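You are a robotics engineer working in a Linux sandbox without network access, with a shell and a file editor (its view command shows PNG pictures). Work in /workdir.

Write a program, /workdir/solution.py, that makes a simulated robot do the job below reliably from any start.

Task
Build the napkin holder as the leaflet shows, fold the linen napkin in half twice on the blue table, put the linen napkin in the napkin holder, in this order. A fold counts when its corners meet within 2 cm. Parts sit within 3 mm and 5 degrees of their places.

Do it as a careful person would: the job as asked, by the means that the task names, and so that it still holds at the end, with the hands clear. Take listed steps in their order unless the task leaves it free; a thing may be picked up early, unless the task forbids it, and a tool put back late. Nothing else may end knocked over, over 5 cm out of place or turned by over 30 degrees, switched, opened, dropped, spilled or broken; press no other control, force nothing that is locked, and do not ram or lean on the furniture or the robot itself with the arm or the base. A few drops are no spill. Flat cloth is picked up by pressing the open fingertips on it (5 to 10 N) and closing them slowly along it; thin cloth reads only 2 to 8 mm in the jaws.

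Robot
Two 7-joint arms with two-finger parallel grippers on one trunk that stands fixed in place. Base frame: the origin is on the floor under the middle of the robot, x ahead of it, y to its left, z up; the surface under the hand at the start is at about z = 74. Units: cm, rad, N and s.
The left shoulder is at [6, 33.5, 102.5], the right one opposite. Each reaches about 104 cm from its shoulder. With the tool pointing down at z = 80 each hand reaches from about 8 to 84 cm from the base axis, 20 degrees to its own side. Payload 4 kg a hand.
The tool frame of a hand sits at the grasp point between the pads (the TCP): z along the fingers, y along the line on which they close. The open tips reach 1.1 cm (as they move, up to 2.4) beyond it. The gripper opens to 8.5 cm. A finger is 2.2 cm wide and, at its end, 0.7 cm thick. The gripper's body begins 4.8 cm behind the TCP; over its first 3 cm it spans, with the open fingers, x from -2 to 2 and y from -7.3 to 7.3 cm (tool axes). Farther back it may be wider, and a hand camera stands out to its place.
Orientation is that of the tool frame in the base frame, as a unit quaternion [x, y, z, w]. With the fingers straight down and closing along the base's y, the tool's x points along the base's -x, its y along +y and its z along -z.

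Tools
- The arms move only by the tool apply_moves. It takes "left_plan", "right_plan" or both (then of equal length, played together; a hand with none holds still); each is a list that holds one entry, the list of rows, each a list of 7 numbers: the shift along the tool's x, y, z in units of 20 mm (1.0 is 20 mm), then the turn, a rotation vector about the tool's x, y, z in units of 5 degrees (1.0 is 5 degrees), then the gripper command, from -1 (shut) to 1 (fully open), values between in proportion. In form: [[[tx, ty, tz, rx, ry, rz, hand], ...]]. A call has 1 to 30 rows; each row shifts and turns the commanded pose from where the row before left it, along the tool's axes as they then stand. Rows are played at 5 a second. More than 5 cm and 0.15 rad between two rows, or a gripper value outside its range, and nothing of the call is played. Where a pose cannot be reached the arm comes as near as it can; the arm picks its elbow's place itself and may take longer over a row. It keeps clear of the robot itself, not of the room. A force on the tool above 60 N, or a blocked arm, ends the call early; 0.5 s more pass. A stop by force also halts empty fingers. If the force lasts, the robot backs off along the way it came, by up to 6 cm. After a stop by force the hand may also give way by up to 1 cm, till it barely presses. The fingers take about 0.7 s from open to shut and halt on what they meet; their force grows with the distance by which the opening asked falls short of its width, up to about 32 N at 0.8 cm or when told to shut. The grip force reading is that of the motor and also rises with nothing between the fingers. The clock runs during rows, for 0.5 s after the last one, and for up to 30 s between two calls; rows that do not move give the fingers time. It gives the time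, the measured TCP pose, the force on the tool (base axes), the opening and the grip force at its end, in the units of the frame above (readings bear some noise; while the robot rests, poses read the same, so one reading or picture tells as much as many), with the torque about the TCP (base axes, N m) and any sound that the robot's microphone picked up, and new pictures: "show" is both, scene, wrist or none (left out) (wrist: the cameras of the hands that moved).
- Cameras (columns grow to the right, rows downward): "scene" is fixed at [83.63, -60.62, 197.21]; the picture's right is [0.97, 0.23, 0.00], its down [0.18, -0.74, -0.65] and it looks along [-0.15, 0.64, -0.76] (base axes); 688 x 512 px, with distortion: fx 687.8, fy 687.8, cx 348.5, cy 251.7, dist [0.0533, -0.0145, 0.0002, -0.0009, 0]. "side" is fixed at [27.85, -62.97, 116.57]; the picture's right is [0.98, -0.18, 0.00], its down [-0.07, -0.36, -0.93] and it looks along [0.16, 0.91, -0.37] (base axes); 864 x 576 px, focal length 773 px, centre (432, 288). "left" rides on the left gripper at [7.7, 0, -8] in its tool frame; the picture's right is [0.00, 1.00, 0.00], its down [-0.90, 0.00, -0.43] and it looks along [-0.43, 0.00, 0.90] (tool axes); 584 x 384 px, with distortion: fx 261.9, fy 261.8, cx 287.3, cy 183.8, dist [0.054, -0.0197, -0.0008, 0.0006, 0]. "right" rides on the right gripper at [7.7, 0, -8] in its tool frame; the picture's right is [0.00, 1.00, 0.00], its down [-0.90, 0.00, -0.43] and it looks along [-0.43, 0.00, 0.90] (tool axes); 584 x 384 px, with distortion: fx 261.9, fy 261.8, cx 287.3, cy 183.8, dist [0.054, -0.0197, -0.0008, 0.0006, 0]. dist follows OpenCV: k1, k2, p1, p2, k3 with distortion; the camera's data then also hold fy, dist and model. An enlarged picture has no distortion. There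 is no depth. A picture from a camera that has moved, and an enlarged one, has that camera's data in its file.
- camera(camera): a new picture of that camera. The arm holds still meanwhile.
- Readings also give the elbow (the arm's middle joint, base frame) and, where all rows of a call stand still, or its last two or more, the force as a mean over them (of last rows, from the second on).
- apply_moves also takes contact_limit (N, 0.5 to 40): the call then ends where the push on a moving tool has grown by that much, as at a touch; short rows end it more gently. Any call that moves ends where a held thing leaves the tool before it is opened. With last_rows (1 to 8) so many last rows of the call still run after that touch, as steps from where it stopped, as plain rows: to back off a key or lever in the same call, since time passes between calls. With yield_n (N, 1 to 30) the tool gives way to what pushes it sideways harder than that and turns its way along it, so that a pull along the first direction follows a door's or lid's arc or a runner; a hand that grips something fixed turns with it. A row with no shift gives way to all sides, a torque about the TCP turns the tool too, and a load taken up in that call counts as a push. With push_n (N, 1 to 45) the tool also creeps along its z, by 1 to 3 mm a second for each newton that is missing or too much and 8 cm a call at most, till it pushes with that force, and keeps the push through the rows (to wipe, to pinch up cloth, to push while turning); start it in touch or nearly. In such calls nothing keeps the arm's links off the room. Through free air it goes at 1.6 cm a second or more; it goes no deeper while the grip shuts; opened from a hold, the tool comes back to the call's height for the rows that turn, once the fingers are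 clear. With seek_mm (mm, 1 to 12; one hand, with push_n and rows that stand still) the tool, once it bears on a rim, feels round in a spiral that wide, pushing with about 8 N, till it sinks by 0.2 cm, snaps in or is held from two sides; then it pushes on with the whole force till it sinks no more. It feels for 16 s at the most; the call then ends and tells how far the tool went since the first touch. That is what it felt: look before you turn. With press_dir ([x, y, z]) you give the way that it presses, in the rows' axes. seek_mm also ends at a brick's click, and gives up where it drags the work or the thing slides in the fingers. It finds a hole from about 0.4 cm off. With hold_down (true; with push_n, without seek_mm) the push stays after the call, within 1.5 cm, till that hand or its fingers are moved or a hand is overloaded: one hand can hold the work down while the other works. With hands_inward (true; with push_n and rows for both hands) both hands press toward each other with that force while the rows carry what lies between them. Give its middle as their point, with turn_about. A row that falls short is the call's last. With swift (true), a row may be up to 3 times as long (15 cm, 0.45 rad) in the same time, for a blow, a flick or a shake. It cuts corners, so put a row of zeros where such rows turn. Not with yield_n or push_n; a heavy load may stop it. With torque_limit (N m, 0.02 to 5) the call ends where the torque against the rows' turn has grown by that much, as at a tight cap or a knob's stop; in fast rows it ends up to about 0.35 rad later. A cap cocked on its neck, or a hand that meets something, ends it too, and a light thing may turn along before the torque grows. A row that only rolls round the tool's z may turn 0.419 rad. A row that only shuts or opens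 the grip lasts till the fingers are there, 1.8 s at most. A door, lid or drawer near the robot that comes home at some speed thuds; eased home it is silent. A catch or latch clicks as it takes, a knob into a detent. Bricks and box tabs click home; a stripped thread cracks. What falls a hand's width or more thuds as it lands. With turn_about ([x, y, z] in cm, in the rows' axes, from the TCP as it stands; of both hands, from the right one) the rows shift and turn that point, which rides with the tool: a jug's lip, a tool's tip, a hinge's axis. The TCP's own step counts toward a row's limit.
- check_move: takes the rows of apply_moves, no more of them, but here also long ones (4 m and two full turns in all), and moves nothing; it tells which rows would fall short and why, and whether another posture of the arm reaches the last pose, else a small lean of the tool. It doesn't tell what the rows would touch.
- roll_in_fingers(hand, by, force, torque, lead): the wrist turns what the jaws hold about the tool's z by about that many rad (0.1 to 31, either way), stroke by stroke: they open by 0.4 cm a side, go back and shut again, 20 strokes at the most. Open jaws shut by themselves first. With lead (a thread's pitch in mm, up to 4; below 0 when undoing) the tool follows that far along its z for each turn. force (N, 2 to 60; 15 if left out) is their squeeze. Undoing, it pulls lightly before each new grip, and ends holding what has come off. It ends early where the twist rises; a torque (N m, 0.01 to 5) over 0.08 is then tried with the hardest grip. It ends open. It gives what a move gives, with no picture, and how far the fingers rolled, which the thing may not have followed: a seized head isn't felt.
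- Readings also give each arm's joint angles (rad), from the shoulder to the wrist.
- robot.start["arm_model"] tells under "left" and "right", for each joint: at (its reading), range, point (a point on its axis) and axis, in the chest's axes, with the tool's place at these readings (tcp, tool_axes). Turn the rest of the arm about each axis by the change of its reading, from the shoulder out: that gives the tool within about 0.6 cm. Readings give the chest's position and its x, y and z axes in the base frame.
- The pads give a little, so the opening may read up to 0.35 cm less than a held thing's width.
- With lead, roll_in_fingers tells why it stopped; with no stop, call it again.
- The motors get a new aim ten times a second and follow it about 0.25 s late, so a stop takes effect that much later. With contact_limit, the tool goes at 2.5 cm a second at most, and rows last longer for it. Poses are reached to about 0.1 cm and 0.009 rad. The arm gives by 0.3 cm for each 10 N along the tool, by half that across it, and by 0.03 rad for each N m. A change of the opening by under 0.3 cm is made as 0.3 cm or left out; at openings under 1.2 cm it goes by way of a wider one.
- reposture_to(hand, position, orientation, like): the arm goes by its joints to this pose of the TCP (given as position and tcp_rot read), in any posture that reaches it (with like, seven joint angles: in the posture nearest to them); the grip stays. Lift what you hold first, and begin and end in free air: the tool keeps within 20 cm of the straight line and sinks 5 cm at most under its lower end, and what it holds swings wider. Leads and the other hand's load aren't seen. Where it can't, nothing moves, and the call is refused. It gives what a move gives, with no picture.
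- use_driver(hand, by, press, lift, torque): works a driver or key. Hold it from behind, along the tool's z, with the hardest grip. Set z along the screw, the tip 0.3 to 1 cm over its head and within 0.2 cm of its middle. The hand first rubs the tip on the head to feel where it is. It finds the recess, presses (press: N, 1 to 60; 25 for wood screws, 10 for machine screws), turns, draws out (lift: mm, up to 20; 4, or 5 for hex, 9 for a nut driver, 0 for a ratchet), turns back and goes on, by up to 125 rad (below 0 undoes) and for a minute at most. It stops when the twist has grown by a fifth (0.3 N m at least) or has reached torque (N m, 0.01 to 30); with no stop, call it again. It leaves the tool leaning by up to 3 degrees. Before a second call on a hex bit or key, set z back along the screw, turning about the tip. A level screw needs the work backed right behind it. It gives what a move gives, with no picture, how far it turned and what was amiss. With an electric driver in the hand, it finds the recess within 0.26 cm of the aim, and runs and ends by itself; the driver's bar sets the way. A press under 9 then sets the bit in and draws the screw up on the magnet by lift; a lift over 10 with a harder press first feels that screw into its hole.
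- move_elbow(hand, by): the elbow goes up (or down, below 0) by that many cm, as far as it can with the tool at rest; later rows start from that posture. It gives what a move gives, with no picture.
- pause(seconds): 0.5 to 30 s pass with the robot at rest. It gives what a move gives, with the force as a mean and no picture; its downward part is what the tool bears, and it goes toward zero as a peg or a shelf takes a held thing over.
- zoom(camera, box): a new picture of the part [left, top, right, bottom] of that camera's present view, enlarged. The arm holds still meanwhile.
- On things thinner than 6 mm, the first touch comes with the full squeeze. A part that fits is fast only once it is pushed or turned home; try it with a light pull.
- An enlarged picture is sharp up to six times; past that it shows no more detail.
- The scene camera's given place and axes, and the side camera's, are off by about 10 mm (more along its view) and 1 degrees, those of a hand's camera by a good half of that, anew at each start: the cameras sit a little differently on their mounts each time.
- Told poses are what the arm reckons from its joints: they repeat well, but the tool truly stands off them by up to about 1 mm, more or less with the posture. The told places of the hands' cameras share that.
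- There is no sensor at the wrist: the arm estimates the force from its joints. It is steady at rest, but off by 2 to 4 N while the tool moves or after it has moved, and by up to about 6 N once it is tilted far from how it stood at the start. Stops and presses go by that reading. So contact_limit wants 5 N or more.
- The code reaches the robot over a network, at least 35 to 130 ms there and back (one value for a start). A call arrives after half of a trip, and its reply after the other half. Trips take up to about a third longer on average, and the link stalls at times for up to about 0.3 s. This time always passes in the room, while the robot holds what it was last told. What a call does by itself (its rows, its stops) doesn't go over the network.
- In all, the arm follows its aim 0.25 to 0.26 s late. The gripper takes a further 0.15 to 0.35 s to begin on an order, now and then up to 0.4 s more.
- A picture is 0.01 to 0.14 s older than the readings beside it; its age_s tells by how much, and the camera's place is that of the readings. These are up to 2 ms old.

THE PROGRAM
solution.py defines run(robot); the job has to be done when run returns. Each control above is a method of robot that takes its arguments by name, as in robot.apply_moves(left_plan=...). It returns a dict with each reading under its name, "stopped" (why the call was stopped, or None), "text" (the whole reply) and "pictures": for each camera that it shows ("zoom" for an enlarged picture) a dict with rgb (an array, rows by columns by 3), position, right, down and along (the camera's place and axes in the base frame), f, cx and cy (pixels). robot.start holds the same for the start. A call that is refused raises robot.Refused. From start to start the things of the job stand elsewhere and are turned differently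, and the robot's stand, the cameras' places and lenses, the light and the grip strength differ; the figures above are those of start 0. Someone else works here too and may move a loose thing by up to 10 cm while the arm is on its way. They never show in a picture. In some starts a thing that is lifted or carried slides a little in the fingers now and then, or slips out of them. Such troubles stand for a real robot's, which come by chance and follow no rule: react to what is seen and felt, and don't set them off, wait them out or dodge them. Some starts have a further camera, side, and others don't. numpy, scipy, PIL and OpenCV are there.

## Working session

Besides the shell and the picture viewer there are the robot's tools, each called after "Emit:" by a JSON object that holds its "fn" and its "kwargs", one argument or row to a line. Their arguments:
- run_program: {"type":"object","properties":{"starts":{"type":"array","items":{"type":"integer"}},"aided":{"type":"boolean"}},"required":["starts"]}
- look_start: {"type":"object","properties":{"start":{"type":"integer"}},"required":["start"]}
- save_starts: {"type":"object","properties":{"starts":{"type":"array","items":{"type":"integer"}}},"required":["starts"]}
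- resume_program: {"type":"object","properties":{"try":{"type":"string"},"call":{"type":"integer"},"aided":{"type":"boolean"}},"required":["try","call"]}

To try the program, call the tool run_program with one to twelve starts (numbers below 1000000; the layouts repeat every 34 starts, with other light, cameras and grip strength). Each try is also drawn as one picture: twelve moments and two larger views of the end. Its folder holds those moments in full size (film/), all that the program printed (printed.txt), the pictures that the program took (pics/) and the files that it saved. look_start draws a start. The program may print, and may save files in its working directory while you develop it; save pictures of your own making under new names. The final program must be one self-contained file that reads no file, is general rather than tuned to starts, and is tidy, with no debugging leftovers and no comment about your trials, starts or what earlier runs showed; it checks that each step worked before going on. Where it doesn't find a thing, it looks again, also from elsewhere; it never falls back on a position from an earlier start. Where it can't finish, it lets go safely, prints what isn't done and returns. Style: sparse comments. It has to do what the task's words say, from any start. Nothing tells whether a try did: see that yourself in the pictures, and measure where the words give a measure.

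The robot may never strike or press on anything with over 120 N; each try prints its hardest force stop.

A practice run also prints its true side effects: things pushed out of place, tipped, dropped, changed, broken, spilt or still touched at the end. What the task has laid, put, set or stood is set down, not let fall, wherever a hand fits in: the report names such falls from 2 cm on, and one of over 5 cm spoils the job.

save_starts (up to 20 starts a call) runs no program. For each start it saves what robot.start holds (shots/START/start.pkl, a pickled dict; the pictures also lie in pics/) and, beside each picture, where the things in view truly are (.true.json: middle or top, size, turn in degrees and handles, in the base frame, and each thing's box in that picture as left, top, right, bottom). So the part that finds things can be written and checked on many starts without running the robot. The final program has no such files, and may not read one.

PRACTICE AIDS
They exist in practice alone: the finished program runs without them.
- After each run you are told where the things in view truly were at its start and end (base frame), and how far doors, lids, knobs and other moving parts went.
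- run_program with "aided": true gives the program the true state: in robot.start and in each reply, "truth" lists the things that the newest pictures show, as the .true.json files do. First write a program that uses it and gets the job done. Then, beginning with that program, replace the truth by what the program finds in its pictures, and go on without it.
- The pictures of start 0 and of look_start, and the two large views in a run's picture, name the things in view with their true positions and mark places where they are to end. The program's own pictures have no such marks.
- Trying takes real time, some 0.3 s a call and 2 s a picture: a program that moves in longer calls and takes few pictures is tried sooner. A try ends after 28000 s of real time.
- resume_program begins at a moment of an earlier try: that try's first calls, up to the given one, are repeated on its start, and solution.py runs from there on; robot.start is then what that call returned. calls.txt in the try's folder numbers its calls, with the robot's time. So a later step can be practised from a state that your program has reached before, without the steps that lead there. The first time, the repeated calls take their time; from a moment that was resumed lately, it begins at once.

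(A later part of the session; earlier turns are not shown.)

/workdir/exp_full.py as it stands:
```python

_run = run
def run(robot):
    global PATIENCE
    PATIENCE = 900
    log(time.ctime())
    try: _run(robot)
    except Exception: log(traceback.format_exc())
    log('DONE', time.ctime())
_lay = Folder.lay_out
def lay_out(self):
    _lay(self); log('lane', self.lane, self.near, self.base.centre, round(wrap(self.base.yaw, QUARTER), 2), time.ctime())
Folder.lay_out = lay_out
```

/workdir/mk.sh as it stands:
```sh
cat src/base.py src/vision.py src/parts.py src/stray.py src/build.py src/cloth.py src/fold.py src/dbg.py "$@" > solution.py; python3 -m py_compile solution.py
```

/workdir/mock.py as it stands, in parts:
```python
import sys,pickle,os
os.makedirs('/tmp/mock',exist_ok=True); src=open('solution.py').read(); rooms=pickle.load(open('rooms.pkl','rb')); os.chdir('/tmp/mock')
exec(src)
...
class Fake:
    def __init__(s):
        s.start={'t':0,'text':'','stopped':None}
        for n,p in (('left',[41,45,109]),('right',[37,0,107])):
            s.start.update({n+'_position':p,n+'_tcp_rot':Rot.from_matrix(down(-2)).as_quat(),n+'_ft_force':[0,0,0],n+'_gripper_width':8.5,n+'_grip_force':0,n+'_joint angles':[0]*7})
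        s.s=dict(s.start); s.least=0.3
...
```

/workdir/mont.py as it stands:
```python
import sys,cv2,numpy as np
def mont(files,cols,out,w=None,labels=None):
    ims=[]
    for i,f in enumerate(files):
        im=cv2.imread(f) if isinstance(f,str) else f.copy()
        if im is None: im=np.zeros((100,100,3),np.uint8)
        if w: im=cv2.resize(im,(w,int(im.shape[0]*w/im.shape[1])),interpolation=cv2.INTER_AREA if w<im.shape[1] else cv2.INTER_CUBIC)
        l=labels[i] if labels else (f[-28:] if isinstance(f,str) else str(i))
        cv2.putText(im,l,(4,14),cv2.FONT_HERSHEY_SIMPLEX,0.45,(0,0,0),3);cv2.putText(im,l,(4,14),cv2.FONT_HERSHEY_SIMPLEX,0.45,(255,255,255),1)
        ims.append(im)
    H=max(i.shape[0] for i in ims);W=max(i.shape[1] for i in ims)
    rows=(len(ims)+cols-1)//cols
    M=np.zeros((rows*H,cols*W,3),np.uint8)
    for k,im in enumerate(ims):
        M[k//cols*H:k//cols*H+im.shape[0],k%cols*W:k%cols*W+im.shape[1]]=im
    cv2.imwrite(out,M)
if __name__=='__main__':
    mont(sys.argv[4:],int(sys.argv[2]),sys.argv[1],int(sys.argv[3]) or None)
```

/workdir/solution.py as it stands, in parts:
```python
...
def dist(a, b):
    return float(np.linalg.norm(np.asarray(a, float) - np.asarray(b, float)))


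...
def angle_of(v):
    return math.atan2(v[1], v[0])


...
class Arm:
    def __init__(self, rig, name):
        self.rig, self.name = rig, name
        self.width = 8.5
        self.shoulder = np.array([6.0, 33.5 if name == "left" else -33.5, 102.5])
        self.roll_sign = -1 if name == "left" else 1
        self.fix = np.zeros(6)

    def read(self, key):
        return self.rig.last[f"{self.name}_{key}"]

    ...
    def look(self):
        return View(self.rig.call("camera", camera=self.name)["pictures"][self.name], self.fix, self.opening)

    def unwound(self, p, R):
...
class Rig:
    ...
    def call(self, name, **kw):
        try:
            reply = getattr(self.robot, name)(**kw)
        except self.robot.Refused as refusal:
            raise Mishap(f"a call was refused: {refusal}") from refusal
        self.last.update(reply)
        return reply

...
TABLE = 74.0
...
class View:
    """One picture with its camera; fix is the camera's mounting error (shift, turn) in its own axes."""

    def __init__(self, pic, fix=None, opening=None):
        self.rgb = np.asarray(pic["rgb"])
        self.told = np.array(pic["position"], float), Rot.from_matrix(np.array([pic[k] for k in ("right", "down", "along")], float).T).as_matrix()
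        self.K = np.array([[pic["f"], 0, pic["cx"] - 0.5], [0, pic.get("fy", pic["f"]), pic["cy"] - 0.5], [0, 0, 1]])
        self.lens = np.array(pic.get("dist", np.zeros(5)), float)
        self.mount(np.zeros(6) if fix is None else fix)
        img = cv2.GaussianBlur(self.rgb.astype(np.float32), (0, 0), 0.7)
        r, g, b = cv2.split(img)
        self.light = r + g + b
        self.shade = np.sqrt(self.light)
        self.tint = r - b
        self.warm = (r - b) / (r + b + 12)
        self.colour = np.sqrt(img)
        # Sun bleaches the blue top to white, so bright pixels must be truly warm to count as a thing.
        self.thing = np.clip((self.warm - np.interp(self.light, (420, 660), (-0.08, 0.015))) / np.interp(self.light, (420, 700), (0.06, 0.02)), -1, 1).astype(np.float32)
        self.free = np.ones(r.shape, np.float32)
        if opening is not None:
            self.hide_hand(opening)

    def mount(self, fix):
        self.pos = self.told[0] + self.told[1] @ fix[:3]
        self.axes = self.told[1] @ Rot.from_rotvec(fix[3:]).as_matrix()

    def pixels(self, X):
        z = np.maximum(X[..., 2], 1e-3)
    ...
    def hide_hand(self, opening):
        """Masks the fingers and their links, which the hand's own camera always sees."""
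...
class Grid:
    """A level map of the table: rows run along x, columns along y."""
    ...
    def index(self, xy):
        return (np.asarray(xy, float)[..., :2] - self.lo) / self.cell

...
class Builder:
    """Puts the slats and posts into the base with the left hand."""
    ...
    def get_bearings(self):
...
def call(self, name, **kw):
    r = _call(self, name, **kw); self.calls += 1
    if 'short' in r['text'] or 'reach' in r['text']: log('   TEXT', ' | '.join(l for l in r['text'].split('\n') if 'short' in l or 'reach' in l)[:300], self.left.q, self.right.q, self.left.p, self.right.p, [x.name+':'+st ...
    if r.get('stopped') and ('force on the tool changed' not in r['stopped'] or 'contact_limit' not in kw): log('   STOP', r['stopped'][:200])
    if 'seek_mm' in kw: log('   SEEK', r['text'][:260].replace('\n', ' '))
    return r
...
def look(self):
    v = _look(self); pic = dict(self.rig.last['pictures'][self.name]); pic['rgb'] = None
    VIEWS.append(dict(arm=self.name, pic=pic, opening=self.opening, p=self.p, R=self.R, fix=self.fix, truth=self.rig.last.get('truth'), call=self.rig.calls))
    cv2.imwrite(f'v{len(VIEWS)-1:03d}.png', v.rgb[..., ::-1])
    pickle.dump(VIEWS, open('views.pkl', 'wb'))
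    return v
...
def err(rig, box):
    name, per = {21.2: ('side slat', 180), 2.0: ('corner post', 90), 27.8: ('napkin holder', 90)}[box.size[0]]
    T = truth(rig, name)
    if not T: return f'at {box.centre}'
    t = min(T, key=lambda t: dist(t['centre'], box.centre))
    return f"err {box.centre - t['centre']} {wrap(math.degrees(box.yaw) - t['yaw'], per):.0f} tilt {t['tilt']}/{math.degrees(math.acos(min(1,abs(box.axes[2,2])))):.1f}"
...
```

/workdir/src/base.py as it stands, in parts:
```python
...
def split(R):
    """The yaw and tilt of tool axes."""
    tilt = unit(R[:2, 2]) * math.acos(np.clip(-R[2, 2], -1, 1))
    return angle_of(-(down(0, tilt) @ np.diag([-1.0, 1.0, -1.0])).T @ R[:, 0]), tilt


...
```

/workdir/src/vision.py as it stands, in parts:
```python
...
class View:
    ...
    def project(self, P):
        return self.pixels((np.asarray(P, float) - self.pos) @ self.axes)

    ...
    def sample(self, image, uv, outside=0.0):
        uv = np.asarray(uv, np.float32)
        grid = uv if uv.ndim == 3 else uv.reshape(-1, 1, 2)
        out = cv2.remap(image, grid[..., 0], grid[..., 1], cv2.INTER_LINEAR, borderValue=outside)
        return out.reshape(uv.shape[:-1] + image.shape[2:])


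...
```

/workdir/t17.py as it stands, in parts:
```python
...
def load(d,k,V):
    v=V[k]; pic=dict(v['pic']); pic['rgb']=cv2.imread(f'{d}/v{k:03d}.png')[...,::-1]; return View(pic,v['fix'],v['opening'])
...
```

```bash
cd /workdir; for s in 105 112 116 118 125 133 129; do echo == $s; grep -A3 "pushed" runs/060_start$s/log.txt | grep -v "seen\|round\|^--" | cut -c1-150; grep " base " runs/060_start$s/log.txt | tail -2; done; python3 mont.py v/m.png 3 450 runs/060_start102/v00{5,6,7,8,9}.png runs/060_start102/v010.png
```

```text
== 105
[255s c161 v27] pushed 7.5 [ 0.21 -1.97 -0.21] [-1.1  3.9  1.7]
[258s c164 v28] base 0.93 err [-0.03 -1.1   0.  ] 0 tilt 0/0.0
[265s c167 v28] pushed 0 [ 0.   -2.86 -0.04] [0.9 3.2 0.5]
[268s c170 v29] base 0.59 err [ 0.03 -2.2   0.  ] -0 tilt 0/0.0
[268s c170 v29] base 1.00 err [-0.12  2.61  0.  ] -0 tilt 0/0.0
[275s c173 v29] pushed 0 [ 0.   -3.21 -0.02] [0.4 5.9 0.8]
[278s c176 v30] base 0.61 err [ 0.05 -2.55  0.  ] 0 tilt 0/0.0
lane 21.06188201904297 34.43367952522261 [56.55  3.85 74.9 ] 0.02 Fri Dec 25 21:52:34 2026
[650s c341 v62] base 1.00 err [0.09 0.28 0.  ] 0 tilt 0/0.0
[712s c365 v67] base 0.92 err [-0.02  0.29  0.  ] 0 tilt 0/0.0
== 112
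[378s c234 v48] pushed 0 [ 0.   -7.62  0.03] [1.7 6.6 2.6]
[381s c237 v49] base 0.78 err [ 0.07 -0.67  0.  ] -0 tilt 0/0.0
lane 22.385652542114258 29.32155172413797 [49.17  5.43 74.9 ] -0.0 Fri Dec 25 21:54:51 2026
[639s c340 v70] base 1.00 err [ 0.18 -0.17  0.  ] -0 tilt 0/0.0
[699s c364 v75] base 1.00 err [ 0.15 -0.12  0.  ] -0 tilt 0/0.0
== 116
[230s c158 v27] pushed 7.5 [ 0.16 -1.74 -0.19] [1.5 5.3 1.7]
[234s c161 v28] base 0.64 err [ 0.11 -1.6   0.  ] 0 tilt 0/0.0
lane 27.20472526550293 29.45060240963859 [50.91  9.6  74.9 ] 0.05 Fri Dec 25 21:52:43 2026
[945s c476 v89] base 1.00 err [-0.04  0.08  0.  ] -0 tilt 0/0.0
[1005s c500 v94] base 1.00 err [-0.08  0.06  0.  ] -0 tilt 0/0.0
== 118
[280s c164 v29] pushed -7.5 [-0.7  -3.56  0.39] [ 1.4  4.7 -1. ]
[283s c167 v30] base 0.00 err [0.1 2.  0. ] 2 tilt 0/0.0
[283s c167 v30] base 0.00 err [1.59 4.13 0.  ] -17 tilt 0/0.0
[285s c169 v31] base 0.93 err [-0.59  0.04  0.  ] 0 tilt 0/0.0
[638s c320 v65] base 0.92 err [ 0.12 -0.12  0.  ] 0 tilt 0/0.0
[701s c344 v70] base 1.00 err [ 0.07 -0.14  0.  ] 0 tilt 0/0.0
== 125
[257s c160 v27] pushed -7.5 [-1.55 -5.16  0.58] [1.6 5.5 1.1]
[260s c163 v28] base 0.73 err [0.74 0.03 0.  ] -0 tilt 0/0.0
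lane 22.944801330566406 34.41888888888894 [52.04  4.63 74.9 ] -0.11 Fri Dec 25 21:52:00 2026
[562s c280 v51] base 0.86 err [0.2  0.01 0.  ] -0 tilt 0/0.0
[622s c304 v56] base 0.79 err [-0.09  0.04  0.  ] -1 tilt 0/0.0
== 133
[378s c215 v37] pushed 0 [ 0.   -9.44 -0.04] [-0.6  8.8  0.7]
[382s c218 v38] base 0.74 err [-0.1 -1.8  0. ] 0 tilt 0/0.0
lane 26.577404022216797 24.455521472392665 [47.1  9.6 74.9] 0.01 Fri Dec 25 21:56:52 2026
[518s c279 v52] base 1.00 err [-0.03 -0.07  0.  ] 0 tilt 0/0.0
[765s c388 v70] base 1.00 err [-0.14  0.11  0.  ] 0 tilt 0/0.0
== 129
[449s c242 v44] base 1.00 err [-0.05  0.03  0.  ] 1 tilt 0/0.0
[708s c366 v67] base 1.00 err [-0.07 -0.07  0.  ] 1 tilt 0/0.0
```

View /workdir/v/m.png

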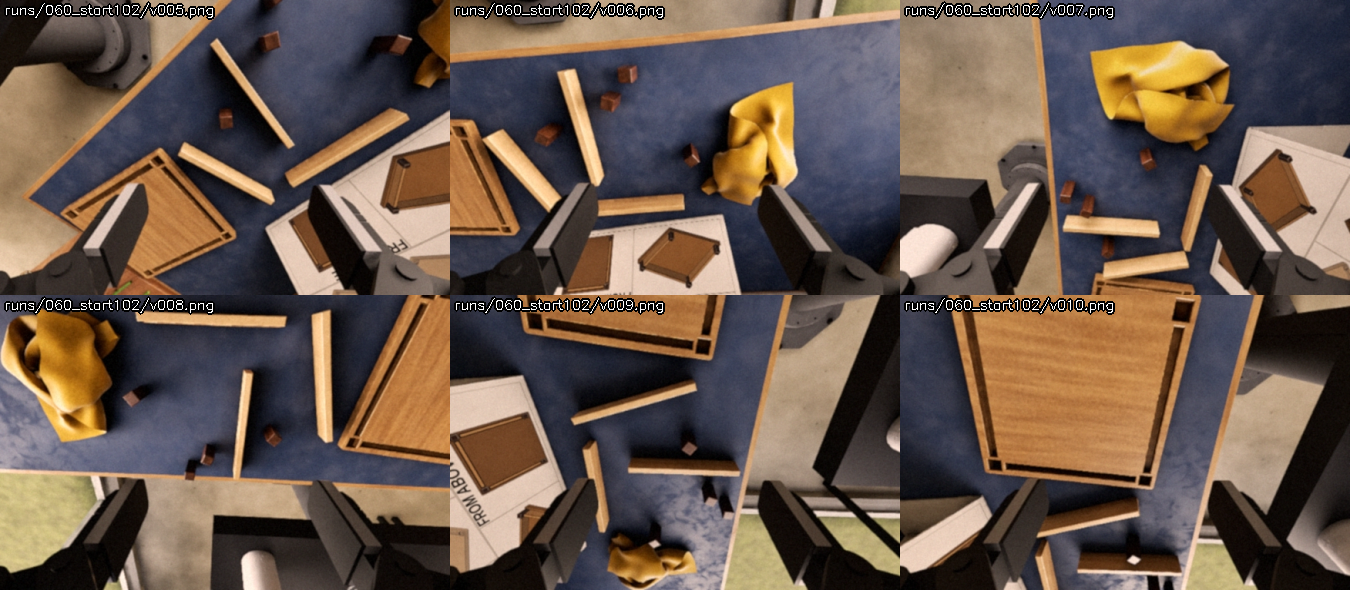

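```bash
cd /workdir; cat > t20.py <<'E'
from t17 import *
seen=set(); D=[]
for d in sorted(glob.glob('runs/0[3456]*_start*'),reverse=True):
    s=int(d.split('start')[1])
    try: V=pickle.load(open(d+'/views.pkl','rb'))
    except: continue
    if s in seen or len(V)<14 or V[0]['arm']!='right' or V[0]['call']>3: continue
    seen.add(s); D.append(d)
    if __name__!='__main__': continue
    T=[t for v in V[:14] for t in v['truth'] or [] if t['name']=='blue table']
    near=T[0]['top'][0]-34 if T and 'top' in T[0] else None
    out=''
    for arm in ('left','right'):
        W=[]
        for k in range(14):
            if V[k]['arm']!=arm: continue
            v=load(d,k,V); g=np.stack(np.meshgrid(np.arange(36,66,.5),np.arange(22,64,.5)),-1).reshape(-1,2); uv=v.project(np.c_[g,np.full(len(g),74)]); ok=v.sample(v.free,uv)>.99
            w=v.sample(v.warm,uv)[ok]; W.append(np.percentile(w,35) if len(w)>600 else np.nan)
        out+=f' {arm[0]} '+' '.join(f'{w*100:4.0f}' for w in W if w==w)
    print(s,out)
E
python3 t20.py | sort -n
```

```text
0  l  -19  -20  -20  -18  -15  -11  -15 r  -18  -17  -16
1  l  -21  -22  -21  -20  -18  -12  -18   31   36 r  -18  -19   36   11  -16
2  l  -19  -19  -22  -19  -15   -9  -15 r  -17  -17  -15  -15
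3  l  -29  -30  -30  -28  -23  -17  -24  -23 r  -22  -24   27  -22  -21
4  l  -20  -21  -22  -20  -15   -8  -15 r  -18  -18  -16
5  l  -30  -30  -30  -30  -25  -16  -27  -26   35 r  -29  -30  -23  -30  -30
6  l  -22  -24  -24  -21  -15  -11  -16   30   34 r  -16  -18   31   20  -19
7  l  -32  -33  -33  -32  -27  -20  -28  -22 r  -20  -22   28   -5  -20
8  l  -23  -23  -24  -23  -17  -14  -19   29   33 r  -17  -22   25   31  -20
9  l  -20  -23  -23  -20  -16  -11  -15   24   35 r  -17  -18   31   21  -16
10  l  -20  -20  -21  -19  -15   -6  -16   22   37 r  -16  -18   36   18  -15
11  l  -21  -21  -21  -21  -19  -13  -19 r  -24  -25  -23
12  l  -31  -31  -32  -31  -27  -24  -28   17   22 r  -24  -25   26   21  -23
13  l  -33  -34  -35  -32  -25  -20  -26   18   25 r  -27  -27   23   21   -1
14  l  -22  -22  -23  -21  -16  -10  -19   21   29 r  -11  -13   26  -11  -12
15  l  -29  -30  -29  -28  -25  -20  -24   -3   28 r  -20  -20   31   23  -18
16  l  -26  -26  -26  -25  -22  -17  -22 r  -24  -25  -24
19  l  -25  -25  -26  -25  -21  -13  -23 r  -20  -25  -25   25  -22
20  l  -29  -30  -30  -29  -24  -19  -24 r  -24  -23  -21
23  l  -21  -22  -22  -21  -18  -13  -18  -16 r  -17  -18   15  -16
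25  l  -30  -31  -31  -30  -25  -20  -26 r  -28  -28  -26
27  l  -29  -29  -29  -28  -26  -22  -26  -27 r  -25  -25  -25  -24
28  l  -29  -30  -30  -29  -23  -13  -23 r  -22  -24  -19
31  l  -19  -20  -20  -19  -15  -10  -17   30   33 r  -14  -16   33   30  -11
33  l  -24  -25  -25  -23  -19  -13  -19 r  -21  -22  -18
61  l  -23  -24  -23  -23  -21  -17  -21  -22 r  -26  -27  -26   27  -26
102  l  -15  -16  -16  -14  -11   -4   -9 r  -20  -17  -16
105  l  -26  -27  -26  -25  -22  -17  -23  -22 r  -24  -25   19  -24  -23
107  l  -27  -27  -28  -27  -23  -15  -24  -24 r  -23  -25  -23  -24  -23
110  l  -29  -29  -30  -28  -23  -19  -24   27   30 r  -27  -28  -18   22  -26
112  l  -28  -28  -28  -27  -24  -17  -25  -23   25 r  -23  -24   26  -20  -22
114  l  -32  -32  -33  -32  -27  -23  -28   25   28 r  -25  -27   26   26  -26
116  l  -31  -31  -32  -31  -26  -18  -27  -25   30 r  -27  -28  -27  -26  -27
118  l  -21  -21  -21  -21  -17  -11  -16 r  -19  -19  -17
121  l  -28  -29  -29  -28  -24  -18  -25 r  -19  -23  -22  -20
125  l  -27  -28  -28  -27  -23  -16  -23  -23 r  -21  -22  -21  -21
129  l  -26  -26  -25  -25  -22  -18  -23  -24 r  -23  -24  -23   24  -22
133  l  -30  -31  -31  -30  -25  -19  -27   29   32 r  -29  -29   28   26  -24
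```

```bash
cd /workdir; python3 mont.py v/m.png 3 450 runs/060_start105/v028.png runs/060_start116/v028.png runs/060_start133/v038.png runs/060_start118/v030.png runs/060_start125/v051.png runs/060_start125/v056.png
```

```text
(no output)
```

View /workdir/v/m.png

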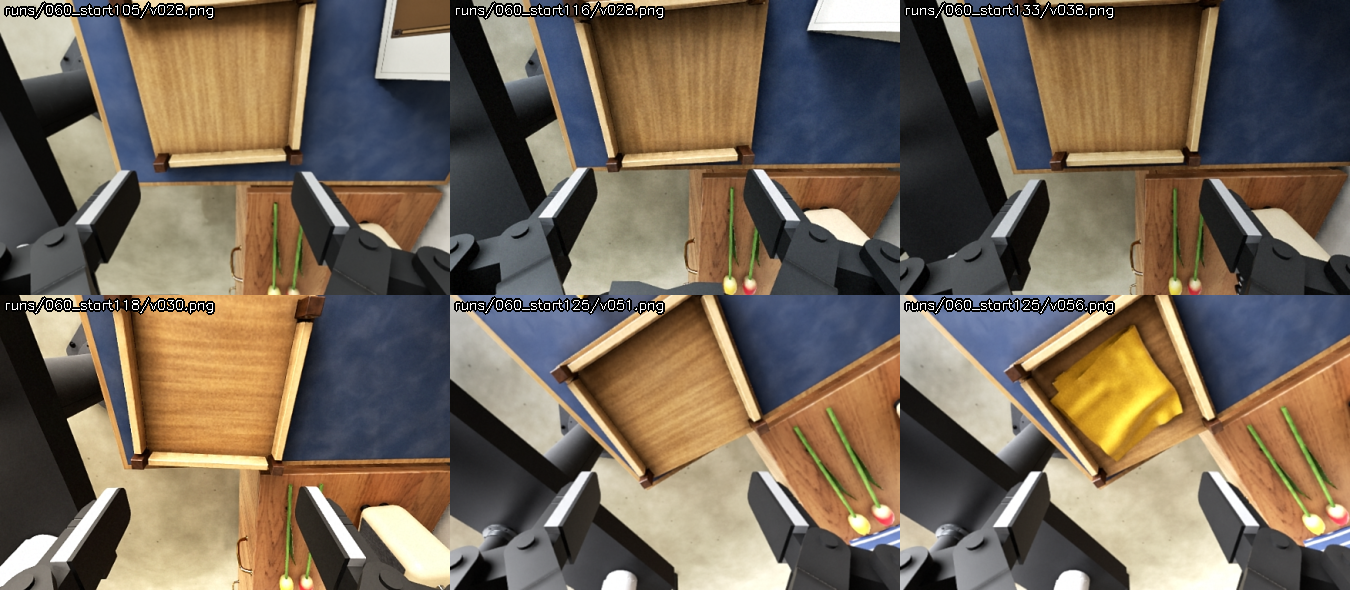

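```bash
cd /workdir; for s in 114 121 129; do echo == $s; grep "seen\|ends\|middles\|round\|TEXT\|mishap\|taut" runs/060_start$s/log.txt | sed 's/np.float64//g; s/ K .*//; s/  */ /g; s/\[ /[/g; s/ \]/]/g; s/ c[0-9]* / /; s/out of reach, approached as far as the arm can//' | cut -c1-210 | grep -v "round" | tail -n +2 | head -34; done; python3 seen.py v/m.png 7 060:114 060:121 060:133
```

```text
== 114
[369s v46] seen area 0.406 M [58.88 49.43] a 0.58 size 31.31 27.03 hidden 83
[386s v46] taut True 30.2 [1.8 -4.3 1.4]
[405s v48] seen area 0.806 M [50.74 42.81] a 0.11 size 32.84 35.19 hidden 29
[405s v48] ends [37.63 27.15] [33.1 57.79] [False True] [((0.2), (1.0)), ((27.3), (1.0))]
[472s v54] seen area 0.416 M [58.62 50.46] a 0.74 size 33.47 23.97 hidden 76
[491s v54] taut True 29.1 [1.3 -4.8 0.1]
[509s v56] seen area 0.691 M [50.55 42.81] a 0.16 size 31.36 30.60 hidden 0
[509s v56] ends [38.43 27.48] [33.04 54.88] [True True] [((0.5), (1.0)), ((24.8), (1.0))]
[536s v56] taut True 23.8 [0.5 -3.1 0.1]
[554s v58] seen area 0.830 M [49.74 41.52] a -0.05 size 36.09 31.06 hidden 61
[554s v58] ends [31.47 27.27] [33.67 57.59] [True True] [((0.7), (1.0)), ((26.6), (1.0))]
[572s v58] taut False 33.0 [0.2 -0.5 0.4]
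[590s v60] seen area 0.858 M [50.41 45.81] a 0.05 size 31.31 36.16 hidden 0
[590s v60] ends [36.66 27.96] [34.16 62.21] [True True] [((1.5), (1.0)), ((28.5), (1.0))]
[644s v65] seen area 0.489 M [58.95 54.52] a -0.67 size 28.66 31.35 hidden 120
[666s v65] taut False 32.6 [1.3 -5.5 1.3]
[685s v67] seen area 0.688 M [51.79 44.8] a 0.18 size 31.51 35.43 hidden 0
[685s v67] ends [37.73 36.39] [33.65 59.29] [True True] [((7.5), (0.94)), ((28.6), (1.0))]
[702s v67] taut True 19.3 [0.9 -3.4 0.]
[719s v69] seen area 0.673 M [49.58 38.4] a -0.07 size 34.18 28.98 hidden 144
[719s v69] ends [31.65 25.26] [35.17 53.52] [True True] [((-0.7), (1.0)), ((23.1), (1.0))]
[786s v77] seen area 0.458 M [58.04 50.35] a -0.70 size 28.14 30.20 hidden 82
[809s v77] taut True 30.5 [0.3 -4.4 -1.8]
[825s v79] seen area 0.642 M [56.51 41.61] a 0.38 size 28.98 35.90 hidden 42
[825s v79] ends [48.01 26.74] [37.11 52.18] [False True] [((-0.1), (0.91)), ((21.5), (1.0))]
[883s v85] seen area 0.751 M [51.92 49.11] a -0.09 size 32.38 35.58 hidden 94
[883s v85] ends [34.87 33.19] [38.83 68.06] [True True] [((6.4), (0.99)), ((25.5), (1.0))]
[893s v87] seen area 0.829 M [52.75 48.76] a -0.11 size 33.61 35.56 hidden 0
[893s v87] ends [34.8 33.36] [38.93 67.96] [True True] [((6.5), (0.99)), ((25.4), (1.0))]
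== 121
[380s v56] seen area 0.362 M [59.95 50.52] a 0.75 size 22.80 30.27 hidden 64
[404s v56] taut True 30.3 [-1.4 -2.9 -1.3]
[422s v58] seen area 0.859 M [50.13 43.99] a 0.09 size 33.16 36.14 hidden 0
[422s v58] ends [37.52 25.77] [32.15 60.3] [True True] [((6.0), (1.0)), ((28.5), (1.0))]
[453s v60] seen area 0.905 M [49.22 45.18] a 0.02 size 32.72 36.10 hidden 0
[453s v60] ends [33.49 27.09] [32.99 61.99] [True True] [((7.7), (1.0)), ((27.9), (1.0))]
[453s v60] middles 32.8 1.03 [34.99 34.9] 0.905 [51.21 27.92] [50.54 62.9]
[496s v63] seen area 0.508 M [49.53 35.74] a 0.00 size 36.15 18.46 hidden 0 F1 near [0.1 0.1 0.4] far [-0.5 0. 0.1] z [74.5 74.1 74.1 74.2]
[510s v64] seen area 0.432 M [45.79 35.7] a -0.01 size 31.39 17.95 hidden 91 F1 near [-0.7 0.1 0.5] far [-0.5 0. 0.1] z [71.9 71.4 74.1 74.2]
[552s v68] seen area 0.255 M [52.65 35.19] a 0.00 size 18.04 18.58 hidden 0 F2 max 1.3 x [-0.1 0.3 0.1 -0.4] y [-0.1 -0.5 0.4 0.3] z [75.1 75. 74.1 74.2] top 75.9
[574s v70] seen area 0.160 M [35.86 35.16] a 0.01 size 11.55 18.04 hidden 91 F2 max 1.0 x [0. 0.2 0.1 -0.4] y [-0.1 -0.5 0.3 0.3] z [74.2 74.3 74.1 74.2] top 75.4
 TEXT right hand : row 13 (row 13: joint 4 at its end (1 is at the shoulder); short by 1.0 cm and 0.0 rad) [-1.17 0.8 -1.46 2.37 -0.19 0.57 -1.49] [-0.68 0.65 -1.61 2.53 -0.59 -0.14 1.38] [27.95 14.38 96.17] [2
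[600s v72] mishap a call was refused: row 1 steps farther than a row can; nothing moved w 0.38 0.32
[620s v75] seen area 0.185 M [48.45 36.41] a -0.08 size 14.60 20.02 hidden 0
[686s v81] seen area 0.412 M [61.37 51.96] a -0.49 size 26.61 31.54 hidden 100
[686s v81] ends [42.77 44.59] [56.31 70.63] [True False] [((16.4), (0.85)), ((8.7), (1.0))]
[708s v81] taut False 32.5 [-1.2 -6.3 -0.1]
[726s v83] seen area 0.611 M [52.64 44.53] a 0.14 size 29.86 33.61 hidden 0
[726s v83] ends [49.46 30.41] [35.76 57.5] [True True] [((-0.9), (0.29)), ((25.5), (1.0))]
[781s v89] seen area 0.409 M [54.34 50.81] a 0.05 size 24.38 33.57 hidden 88
[799s v89] taut True 24.2 [-1.6 -3.7 -0.2]
[817s v91] seen area 0.688 M [50.29 40.24] a 0.09 size 32.83 29.82 hidden 0
[817s v91] ends [37.14 25.89] [32.8 53.2] [True True] [((5.9), (1.0)), ((28.2), (1.0))]
[840s v91] taut True 27.0 [-1.1 -2.1 0.2]
[859s v93] seen area 0.715 M [49.95 42.85] a 0.04 size 33.89 29.72 hidden 0
[859s v93] ends [33.7 30.13] [33.11 56.6] [True True] [((10.4), (1.0)), ((28.0), (1.0))]
[926s v98] seen area 0.446 M [54.78 53.01] a -0.00 size 24.02 35.41 hidden 121
[926s v98] ends [42.99 45.61] [57.1 70.53] [True False] [((16.7), (0.83)), ((8.6), (1.0))]
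[945s v98] taut True 27.4 [-1.9 -2.6 0.6]
== 129
[319s v35] seen area 0.569 M [51.36 55.28] a -0.10 size 23.77 35.40 hidden 91
[319s v35] ends [38.74 39.15] [42.16 73.71] [True True] [((5.9), (0.92)), ((16.2), (1.0))]
[328s v37] seen area 0.637 M [51.77 53.54] a -0.10 size 24.68 38.63 hidden 0
[328s v37] ends [38.8 39.12] [42.29 73.76] [True True] [((5.9), (0.92)), ((16.2), (1.0))]
[351s v37] taut True 30.8 [-1.6 -2.8 -0.2]
[368s v39] seen area 0.907 M [43.85 49.7] a 0.03 size 33.08 35.74 hidden 13
[368s v39] ends [28.11 31.73] [27.16 66.5] [True True] [((2.2), (1.0)), ((28.5), (1.0))]
[368s v39] middles 9.2 0.5 [35.11 34.78] 0.907 [45.69 32.3] [44.81 67.4]
[400s v41] seen area 0.916 M [43.99 51.19] a 0.05 size 32.77 36.60 hidden 0
[400s v41] ends [28.71 33.3] [27.18 68.41] [True True] [((2.8), (1.0)), ((28.5), (1.0))]
[400s v41] middles 30.4 -0.11 [35.64 35.14] 0.916 [46.27 33.74] [44.77 69.35]
 TEXT right hand : row 4 (row 4: the arm would meet the other arm; short by 1.6 cm and 0.07 rad) [-0.71 0.72 -0.62 1.39 0.79 0.98 -0.14] [1.37 1.26 -0.18 0.67 1.45 0.33 -2.53] [61.54 61.01 93.14] [28.07 61.36 9
[431s v43] mishap the napkin was not carried as planned w 0.2 0.2
[454s v46] seen area 0.258 M [43.12 51.24] a -0.00 size 9.59 36.80 hidden 0
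[516s v53] seen area 0.416 M [50.93 54.18] a -0.62 size 30.73 23.65 hidden 74
[534s v53] taut True 30.2 [-2. -4.7 -0.6]
[549s v55] seen area 0.820 M [45.26 48.89] a 0.08 size 31.79 35.31 hidden 27
[549s v55] ends [32.81 30.51] [28.32 64.63] [True True] [((0.1), (1.0)), ((27.5), (1.0))]
[598s v60] seen area 0.552 M [54.31 60.09] a -0.61 size 30.27 33.83 hidden 113
[598s v60] ends [33.12 54.55] [48.86 77.3] [True True] [((12.0), (0.7)), ((10.9), (1.0))]
[616s v60] taut True 30.5 [-0.3 -3.2 -0.1]
[632s v62] seen area 0.835 M [45.8 49.89] a 0.08 size 32.79 35.68 hidden 11
[632s v62] ends [33.06 31.26] [28.58 66.15] [True True] [((0.9), (1.0)), ((27.3), (1.0))]
[666s v64] seen area 0.909 M [43.22 51.57] a -0.01 size 33.05 36.24 hidden 0
[666s v64] ends [26.89 34.36] [27.26 69.12] [True True] [((4.0), (1.0)), ((28.3), (1.0))]
[666s v64] middles 32.8 0.31 [35.22 34.76] 0.909 [44.44 34.1] [44.89 69.32]
 TEXT left hand : row 7 (row 7: the arm would meet the other arm; short by 1.0 cm and 0.0 rad) | right hand out of reach, approached as far as the arm can: row 7 (row 7: the arm would meet the other arm; short 
[693s v66] mishap the napkin was not carried as planned w 0.2 0.2
 TEXT right hand : row 1 (row 1: the arm would meet the other arm; short by 1.0 cm and 0.0 rad) [-0.48 0.64 -0.31 1.49 0.57 0.83 -0.09] [1.36 1.15 -0.13 0.73 0.79 0.47 -1.93] [61. 56.95 91.9] [28.61 56.22 91.84
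[712s v69] seen area 0.393 M [44.55 51.] a -0.01 size 14.52 36.68 hidden 0
[792s v76] seen area 0.243 M [54.39 49.83] a -0.19 size 19.22 23.21 hidden 89
[792s v76] ends [43.36 42.25] [50.59 60.24] [True True] [((6.8), (0.87)), ((9.3), (1.0))]
[802s v78] seen area 0.299 M [56.91 48.94] a -0.41 size 20.58 24.74 hidden 0
[875s v85] seen area 0.400 M [49.94 57.17] a -0.09 size 24.87 30.82 hidden 62
```

View /workdir/v/m.png

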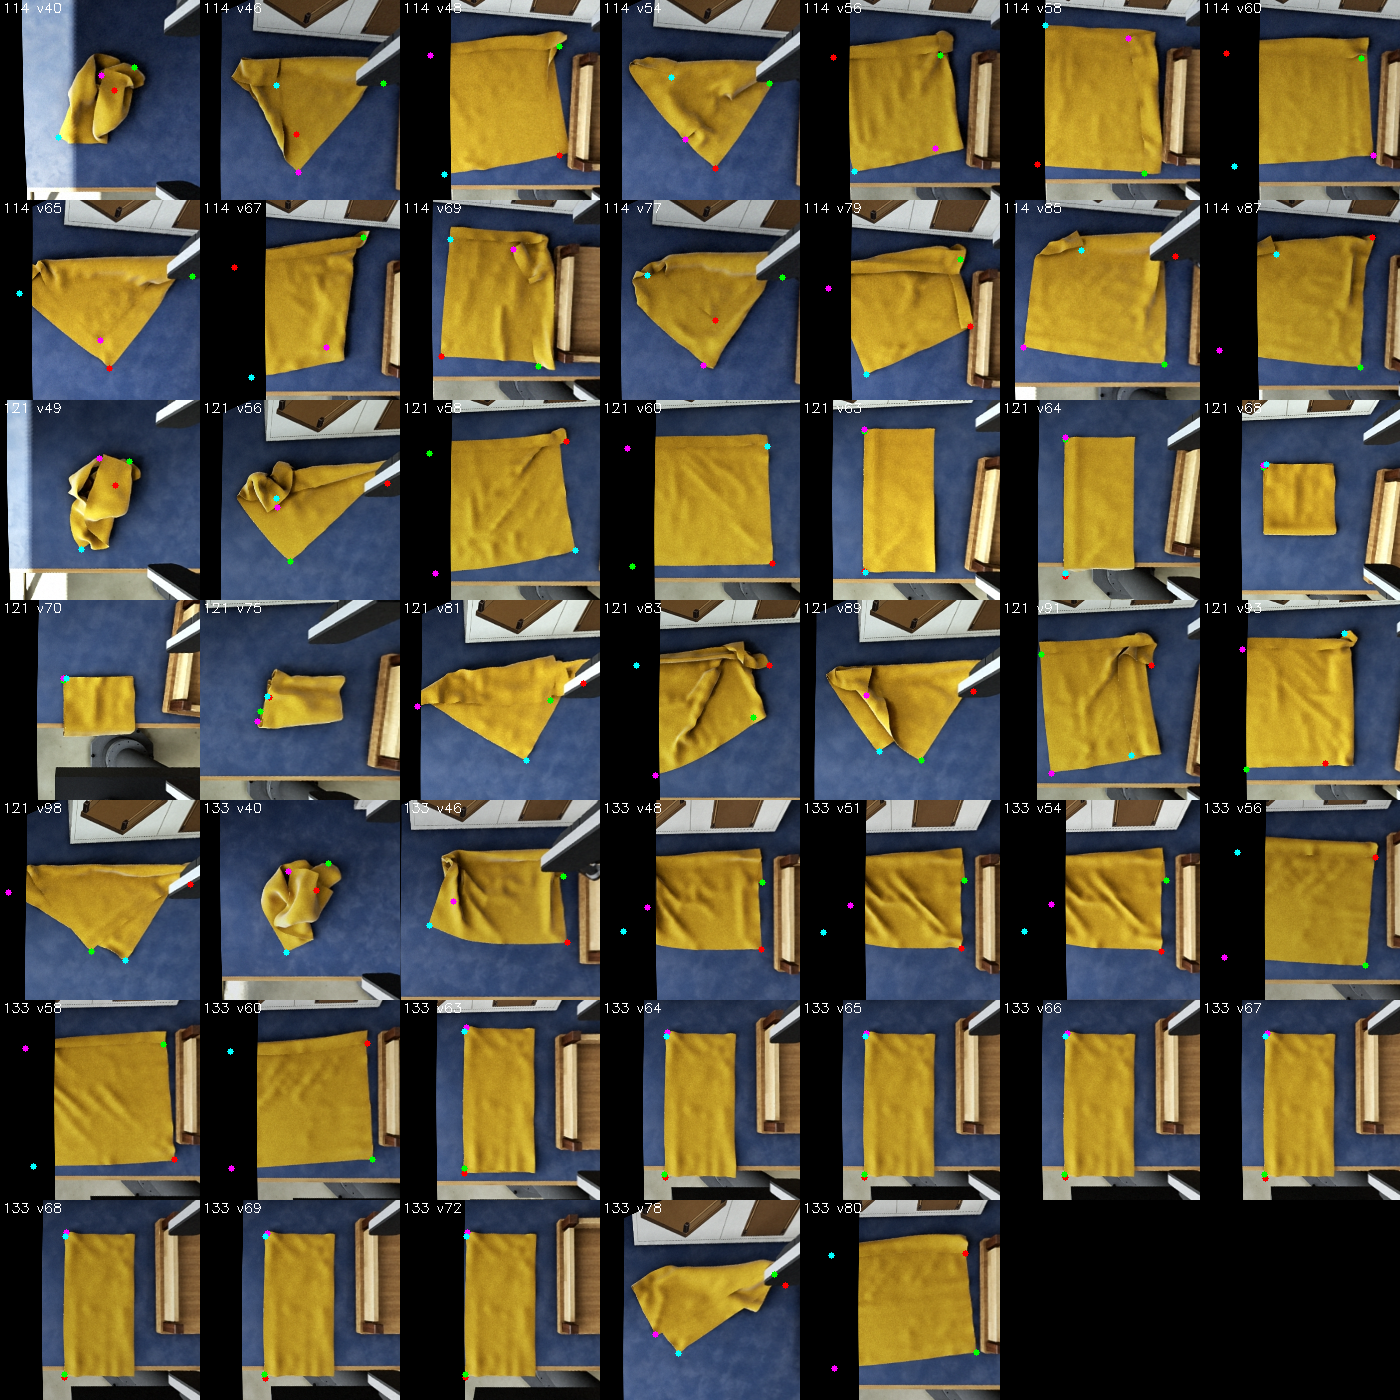

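```bash
cd /workdir; cat > ed.py <<'E'
def sub(f,a,b,n=1):
    f='src/'+f+'.py'; s=open(f).read(); assert s.count(a)==n,(f,a,s.count(a)); open(f,'w').write(s.replace(a,b))
def between(f,a,b,new):
    f='src/'+f+'.py'; s=open(f).read(); i=s.index(a); j=s.index(b,i+1) if b else len(s); open(f,'w').write(s[:i]+new+s[j:])
E
python3 - <<'E'
from ed import *
sub('vision','def __init__(self, pic, fix=None, opening=None):','def __init__(self, pic, fix, opening, cast=0.0):')
sub('vision','self.mount(np.zeros(6) if fix is None else fix)','self.mount(fix)')
sub('vision','self.warm = (r - b) / (r + b + 12)','self.warm = (r - b) / (r + b + 12) - np.interp(self.light, (420, 660), (cast, 0)).astype(np.float32)')
sub('vision','''        if opening is not None:
            self.hide_hand(opening)
''','''        self.hide_hand(opening)

    def colour_cast(self):
        """How much warmer than in plain light the blue top looks."""
        warm, seen = Grid((36, 0), (62, 70), 0.5).seen(self, self.warm, TABLE)
        return float(np.clip(np.percentile(warm[seen], 22) + 0.27, 0, 0.15)) if seen.any() else 0.0
''')
sub('base','''        return View(self.rig.call("camera", camera=self.name)["pictures"][self.name], self.fix, self.opening)
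''','''        picture = self.rig.call("camera", camera=self.name)["pictures"][self.name]
        if self.cast is None:
            self.cast = View(picture, self.fix, self.opening).colour_cast()
        return View(picture, self.fix, self.opening, self.cast)
''')
sub('base',"        self.fix = np.zeros(6)\n","        self.fix, self.cast = np.zeros(6), None\n")
sub('dbg',"fix=self.fix, truth","fix=self.fix, cast=self.cast, truth")
E
sh mk.sh exp_full.py
cat > t21.py <<'E'
import sys,pickle,glob,os
src=open('solution.py').read(); os.makedirs('/tmp/mock',exist_ok=True); os.chdir('/tmp/mock'); exec(src)
from multiprocessing import Pool
def dbg(*a): pass
class Replay:
    Refused=KeyError
    def __init__(s,d,V):
        s.d,s.V,s.k=d,V,0; s.start={'t':0}
    def camera(s,camera):
        v=s.V[s.k]; assert v['arm']==camera; pic=dict(v['pic']); pic['rgb']=cv2.imread(f'{s.d}/v{s.k:03d}.png')[...,::-1]; s.k+=1
        return {'pictures':{camera:pic},camera+'_gripper_width':v['opening'],'text':''}
Arm.look=_look; Arm.via=lambda *a,**k:None; Arm.p=np.array([41,45,109.])
def one(d):
    V=pickle.load(open(d+'/views.pkl','rb')); rig=Rig(Replay(d,V)); b=Builder(rig)
    try: b.get_bearings()
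    except Exception as e: return d[-12:]+repr(e)
    T={tuple(t['centre']):t for w in V[:14] for t in w['truth'] or [] if t['name'] in('side slat','corner post') and 'centre' in t}
    e=[min([dist(c,p.centre) for c in T]+[99]) for p in b.loose]
    B=[t for w in V[:14] for t in w['truth'] or [] if t['name']=='napkin holder' and 'centre' in t]
    return f"{d[-12:]} cast {rig.left.cast:.2f} {rig.right.cast:.2f} near {b.room.near:.2f} right {b.room.right:.1f} foot {b.room.foot} {angle_of(b.room.back):.2f} parts {len(e)} {max(e+[0]):.2f} base {dist(B[0]['centre'],b.base.centre) if B else -1:.2f}"
D={}
for d in sorted(glob.glob('/workdir/runs/0[3456]*_start*')):
    try: V=pickle.load(open(d+'/views.pkl','rb'))
    except: continue
    if ''.join(v['arm'][0] for v in V[:14])=='rrrrrlllllllll' and V[0]['call']<3: D[int(d.split('start')[1])]=d
with Pool(6) as p:
    for r in p.map(one,[D[k] for k in sorted(D) if k>=int(sys.argv[1])]): print(r)
E
OMP_NUM_THREADS=1 python3 t21.py 0; nproc
```

```text
s/047_start0 cast 0.07 0.08 near 34.47 right -9.4 foot [73.4 45.8] 0.08 parts 7 0.08 base 0.10
s/059_start1 cast 0.05 0.08 near 34.56 right -9.4 foot [78.2 43.4] 0.06 parts 7 0.13 base 0.06
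s/059_start2 cast 0.07 0.10 near 34.37 right -14.2 foot [75.8 32.9] -0.02 parts 7 0.35 base 0.17
s/047_start3 cast 0.00 0.03 near 34.46 right -9.1 foot [78.5 32.3] 0.16 parts 7 0.10 base 0.13
s/059_start4 cast 0.06 0.08 near 34.58 right -9.4 foot [77.3 31.7] 0.14 parts 7 0.17 base 0.09
s/059_start5 cast 0.00 0.00 near 34.70 right -9.4 foot [76.4 43.7] -0.06 parts 7 0.22 base 0.01
s/059_start6 cast 0.04 0.08 near 34.39 right -9.4 foot [75.5 44. ] 0.02 parts 7 0.14 base 0.07
s/040_start7 cast 0.00 0.07 near 34.34 right -4.3 foot [77.3 49.4] 0.18 parts 6 0.10 base 0.04
s/059_start8 cast 0.03 0.10 near 29.55 right -9.4 foot [73.1 47.9] 0.10 parts 6 0.16 base 0.10
s/047_start9 cast 0.05 0.10 near 34.40 right -4.3 foot [75.8 52.1] 0.00 parts 7 0.15 base 0.12
/059_start10 cast 0.07 0.13 near 29.55 right -9.4 foot [69.5 35.9] 0.04 parts 7 0.09 base 0.07
/059_start11 cast 0.05 0.03 near 34.50 right -9.4 foot [79.1 39.5] 0.16 parts 6 0.08 base 0.06
/059_start12 cast 0.00 0.03 near 29.51 right -4.3 foot [72.5 41.9] -0.10 parts 7 0.12 base 0.07
/046_start13 cast 0.00 0.00 near 34.34 right -9.4 foot [79.1 46.1] -0.16 parts 4 0.15 base 0.09
/059_start14 cast 0.05 0.15 near 29.48 right -4.3 foot [74.3 40.7] -0.14 parts 7 0.12 base 0.12
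/047_start15 cast 0.00 0.07 near 34.38 right -9.4 foot [79.1 32.9] 0.12 parts 7 0.13 base 0.04
/047_start16 cast 0.01 0.03 near 29.48 right -9.4 foot [70.4 52.1] -0.02 parts 7 0.14 base 0.09
/047_start19 cast 0.02 0.08 near 29.46 right -9.4 foot [73.1 38.3] 0.04 parts 7 0.15 base 0.10
/047_start20 cast 0.00 0.03 near 34.37 right -14.2 foot [79.4 31.1] 0.16 parts 7 0.17 base 0.10
/047_start23 cast 0.05 0.10 near 34.35 right -9.4 foot [77.6 41. ] -0.12 parts 7 0.15 base 0.05
/047_start25 cast 0.00 0.00 near 34.37 right -9.4 foot [75.8 43.1] -0.04 parts 7 0.18 base 0.01
/059_start27 cast 0.00 0.03 near 24.40 right -4.3 foot [68.  44.3] 0.04 parts 7 0.13 base 0.07
/047_start28 cast 0.00 0.04 near 34.38 right -14.2 foot [75.8 26. ] 0.08 parts 7 0.14 base 0.12
/059_start31 cast 0.08 0.12 near 24.51 right -4.3 foot [67.1 46.4] 0.02 parts 7 0.08 base 0.05
/046_start33 cast 0.02 0.05 near 34.34 right -14.5 foot [78.5 42.5] -0.10 parts 7 0.20 base 0.09
/047_start61 cast 0.03 0.01 near 24.72 right -4.3 foot [68.3 44.3] 0.04 parts 7 0.22 base 0.16
060_start102 cast 0.11 0.07 near 34.63 right -9.4 foot [73.4 46.1] 0.08 parts 7 0.15 base 0.02
060_start105 cast 0.00 0.02 near 34.42 right -9.1 foot [78.5 32.3] 0.16 parts 7 0.13 base 0.17
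060_start107 cast 0.00 0.03 near 34.43 right -9.4 foot [76.1 43.7] -0.06 parts 7 0.17 base 0.03
060_start110 cast 0.00 0.01 near 29.56 right -9.4 foot [73.4 47.9] 0.10 parts 6 0.18 base 0.07
060_start112 cast 0.00 0.05 near 29.32 right -9.4 foot [69.5 35.9] 0.04 parts 7 0.10 base 0.05
060_start114 cast 0.00 0.03 near 29.54 right -4.3 foot [72.5 41.9] -0.10 parts 7 0.09 base 0.07
060_start116 cast 0.00 0.01 near 29.45 right -4.3 foot [74.3 40.4] -0.14 parts 7 0.13 base 0.06
060_start118 cast 0.05 0.08 near 29.53 right -9.4 foot [70.7 52.1] -0.02 parts 7 0.10 base 0.07
060_start121 cast 0.00 0.09 near 29.44 right -9.4 foot [73.1 38.9] 0.04 parts 7 0.07 base 0.04
060_start125 cast 0.00 0.05 near 34.41 right -9.4 foot [77.3 40.7] -0.10 parts 7 0.15 base 0.09
060_start129 cast 0.01 0.05 near 24.45 right -4.3 foot [68.  44.6] 0.04 parts 7 0.13 base 0.05
060_start133 cast 0.00 0.00 near 24.46 right -4.3 foot [67.1 46.7] 0.02 parts 7 0.07 base 0.04
2
```

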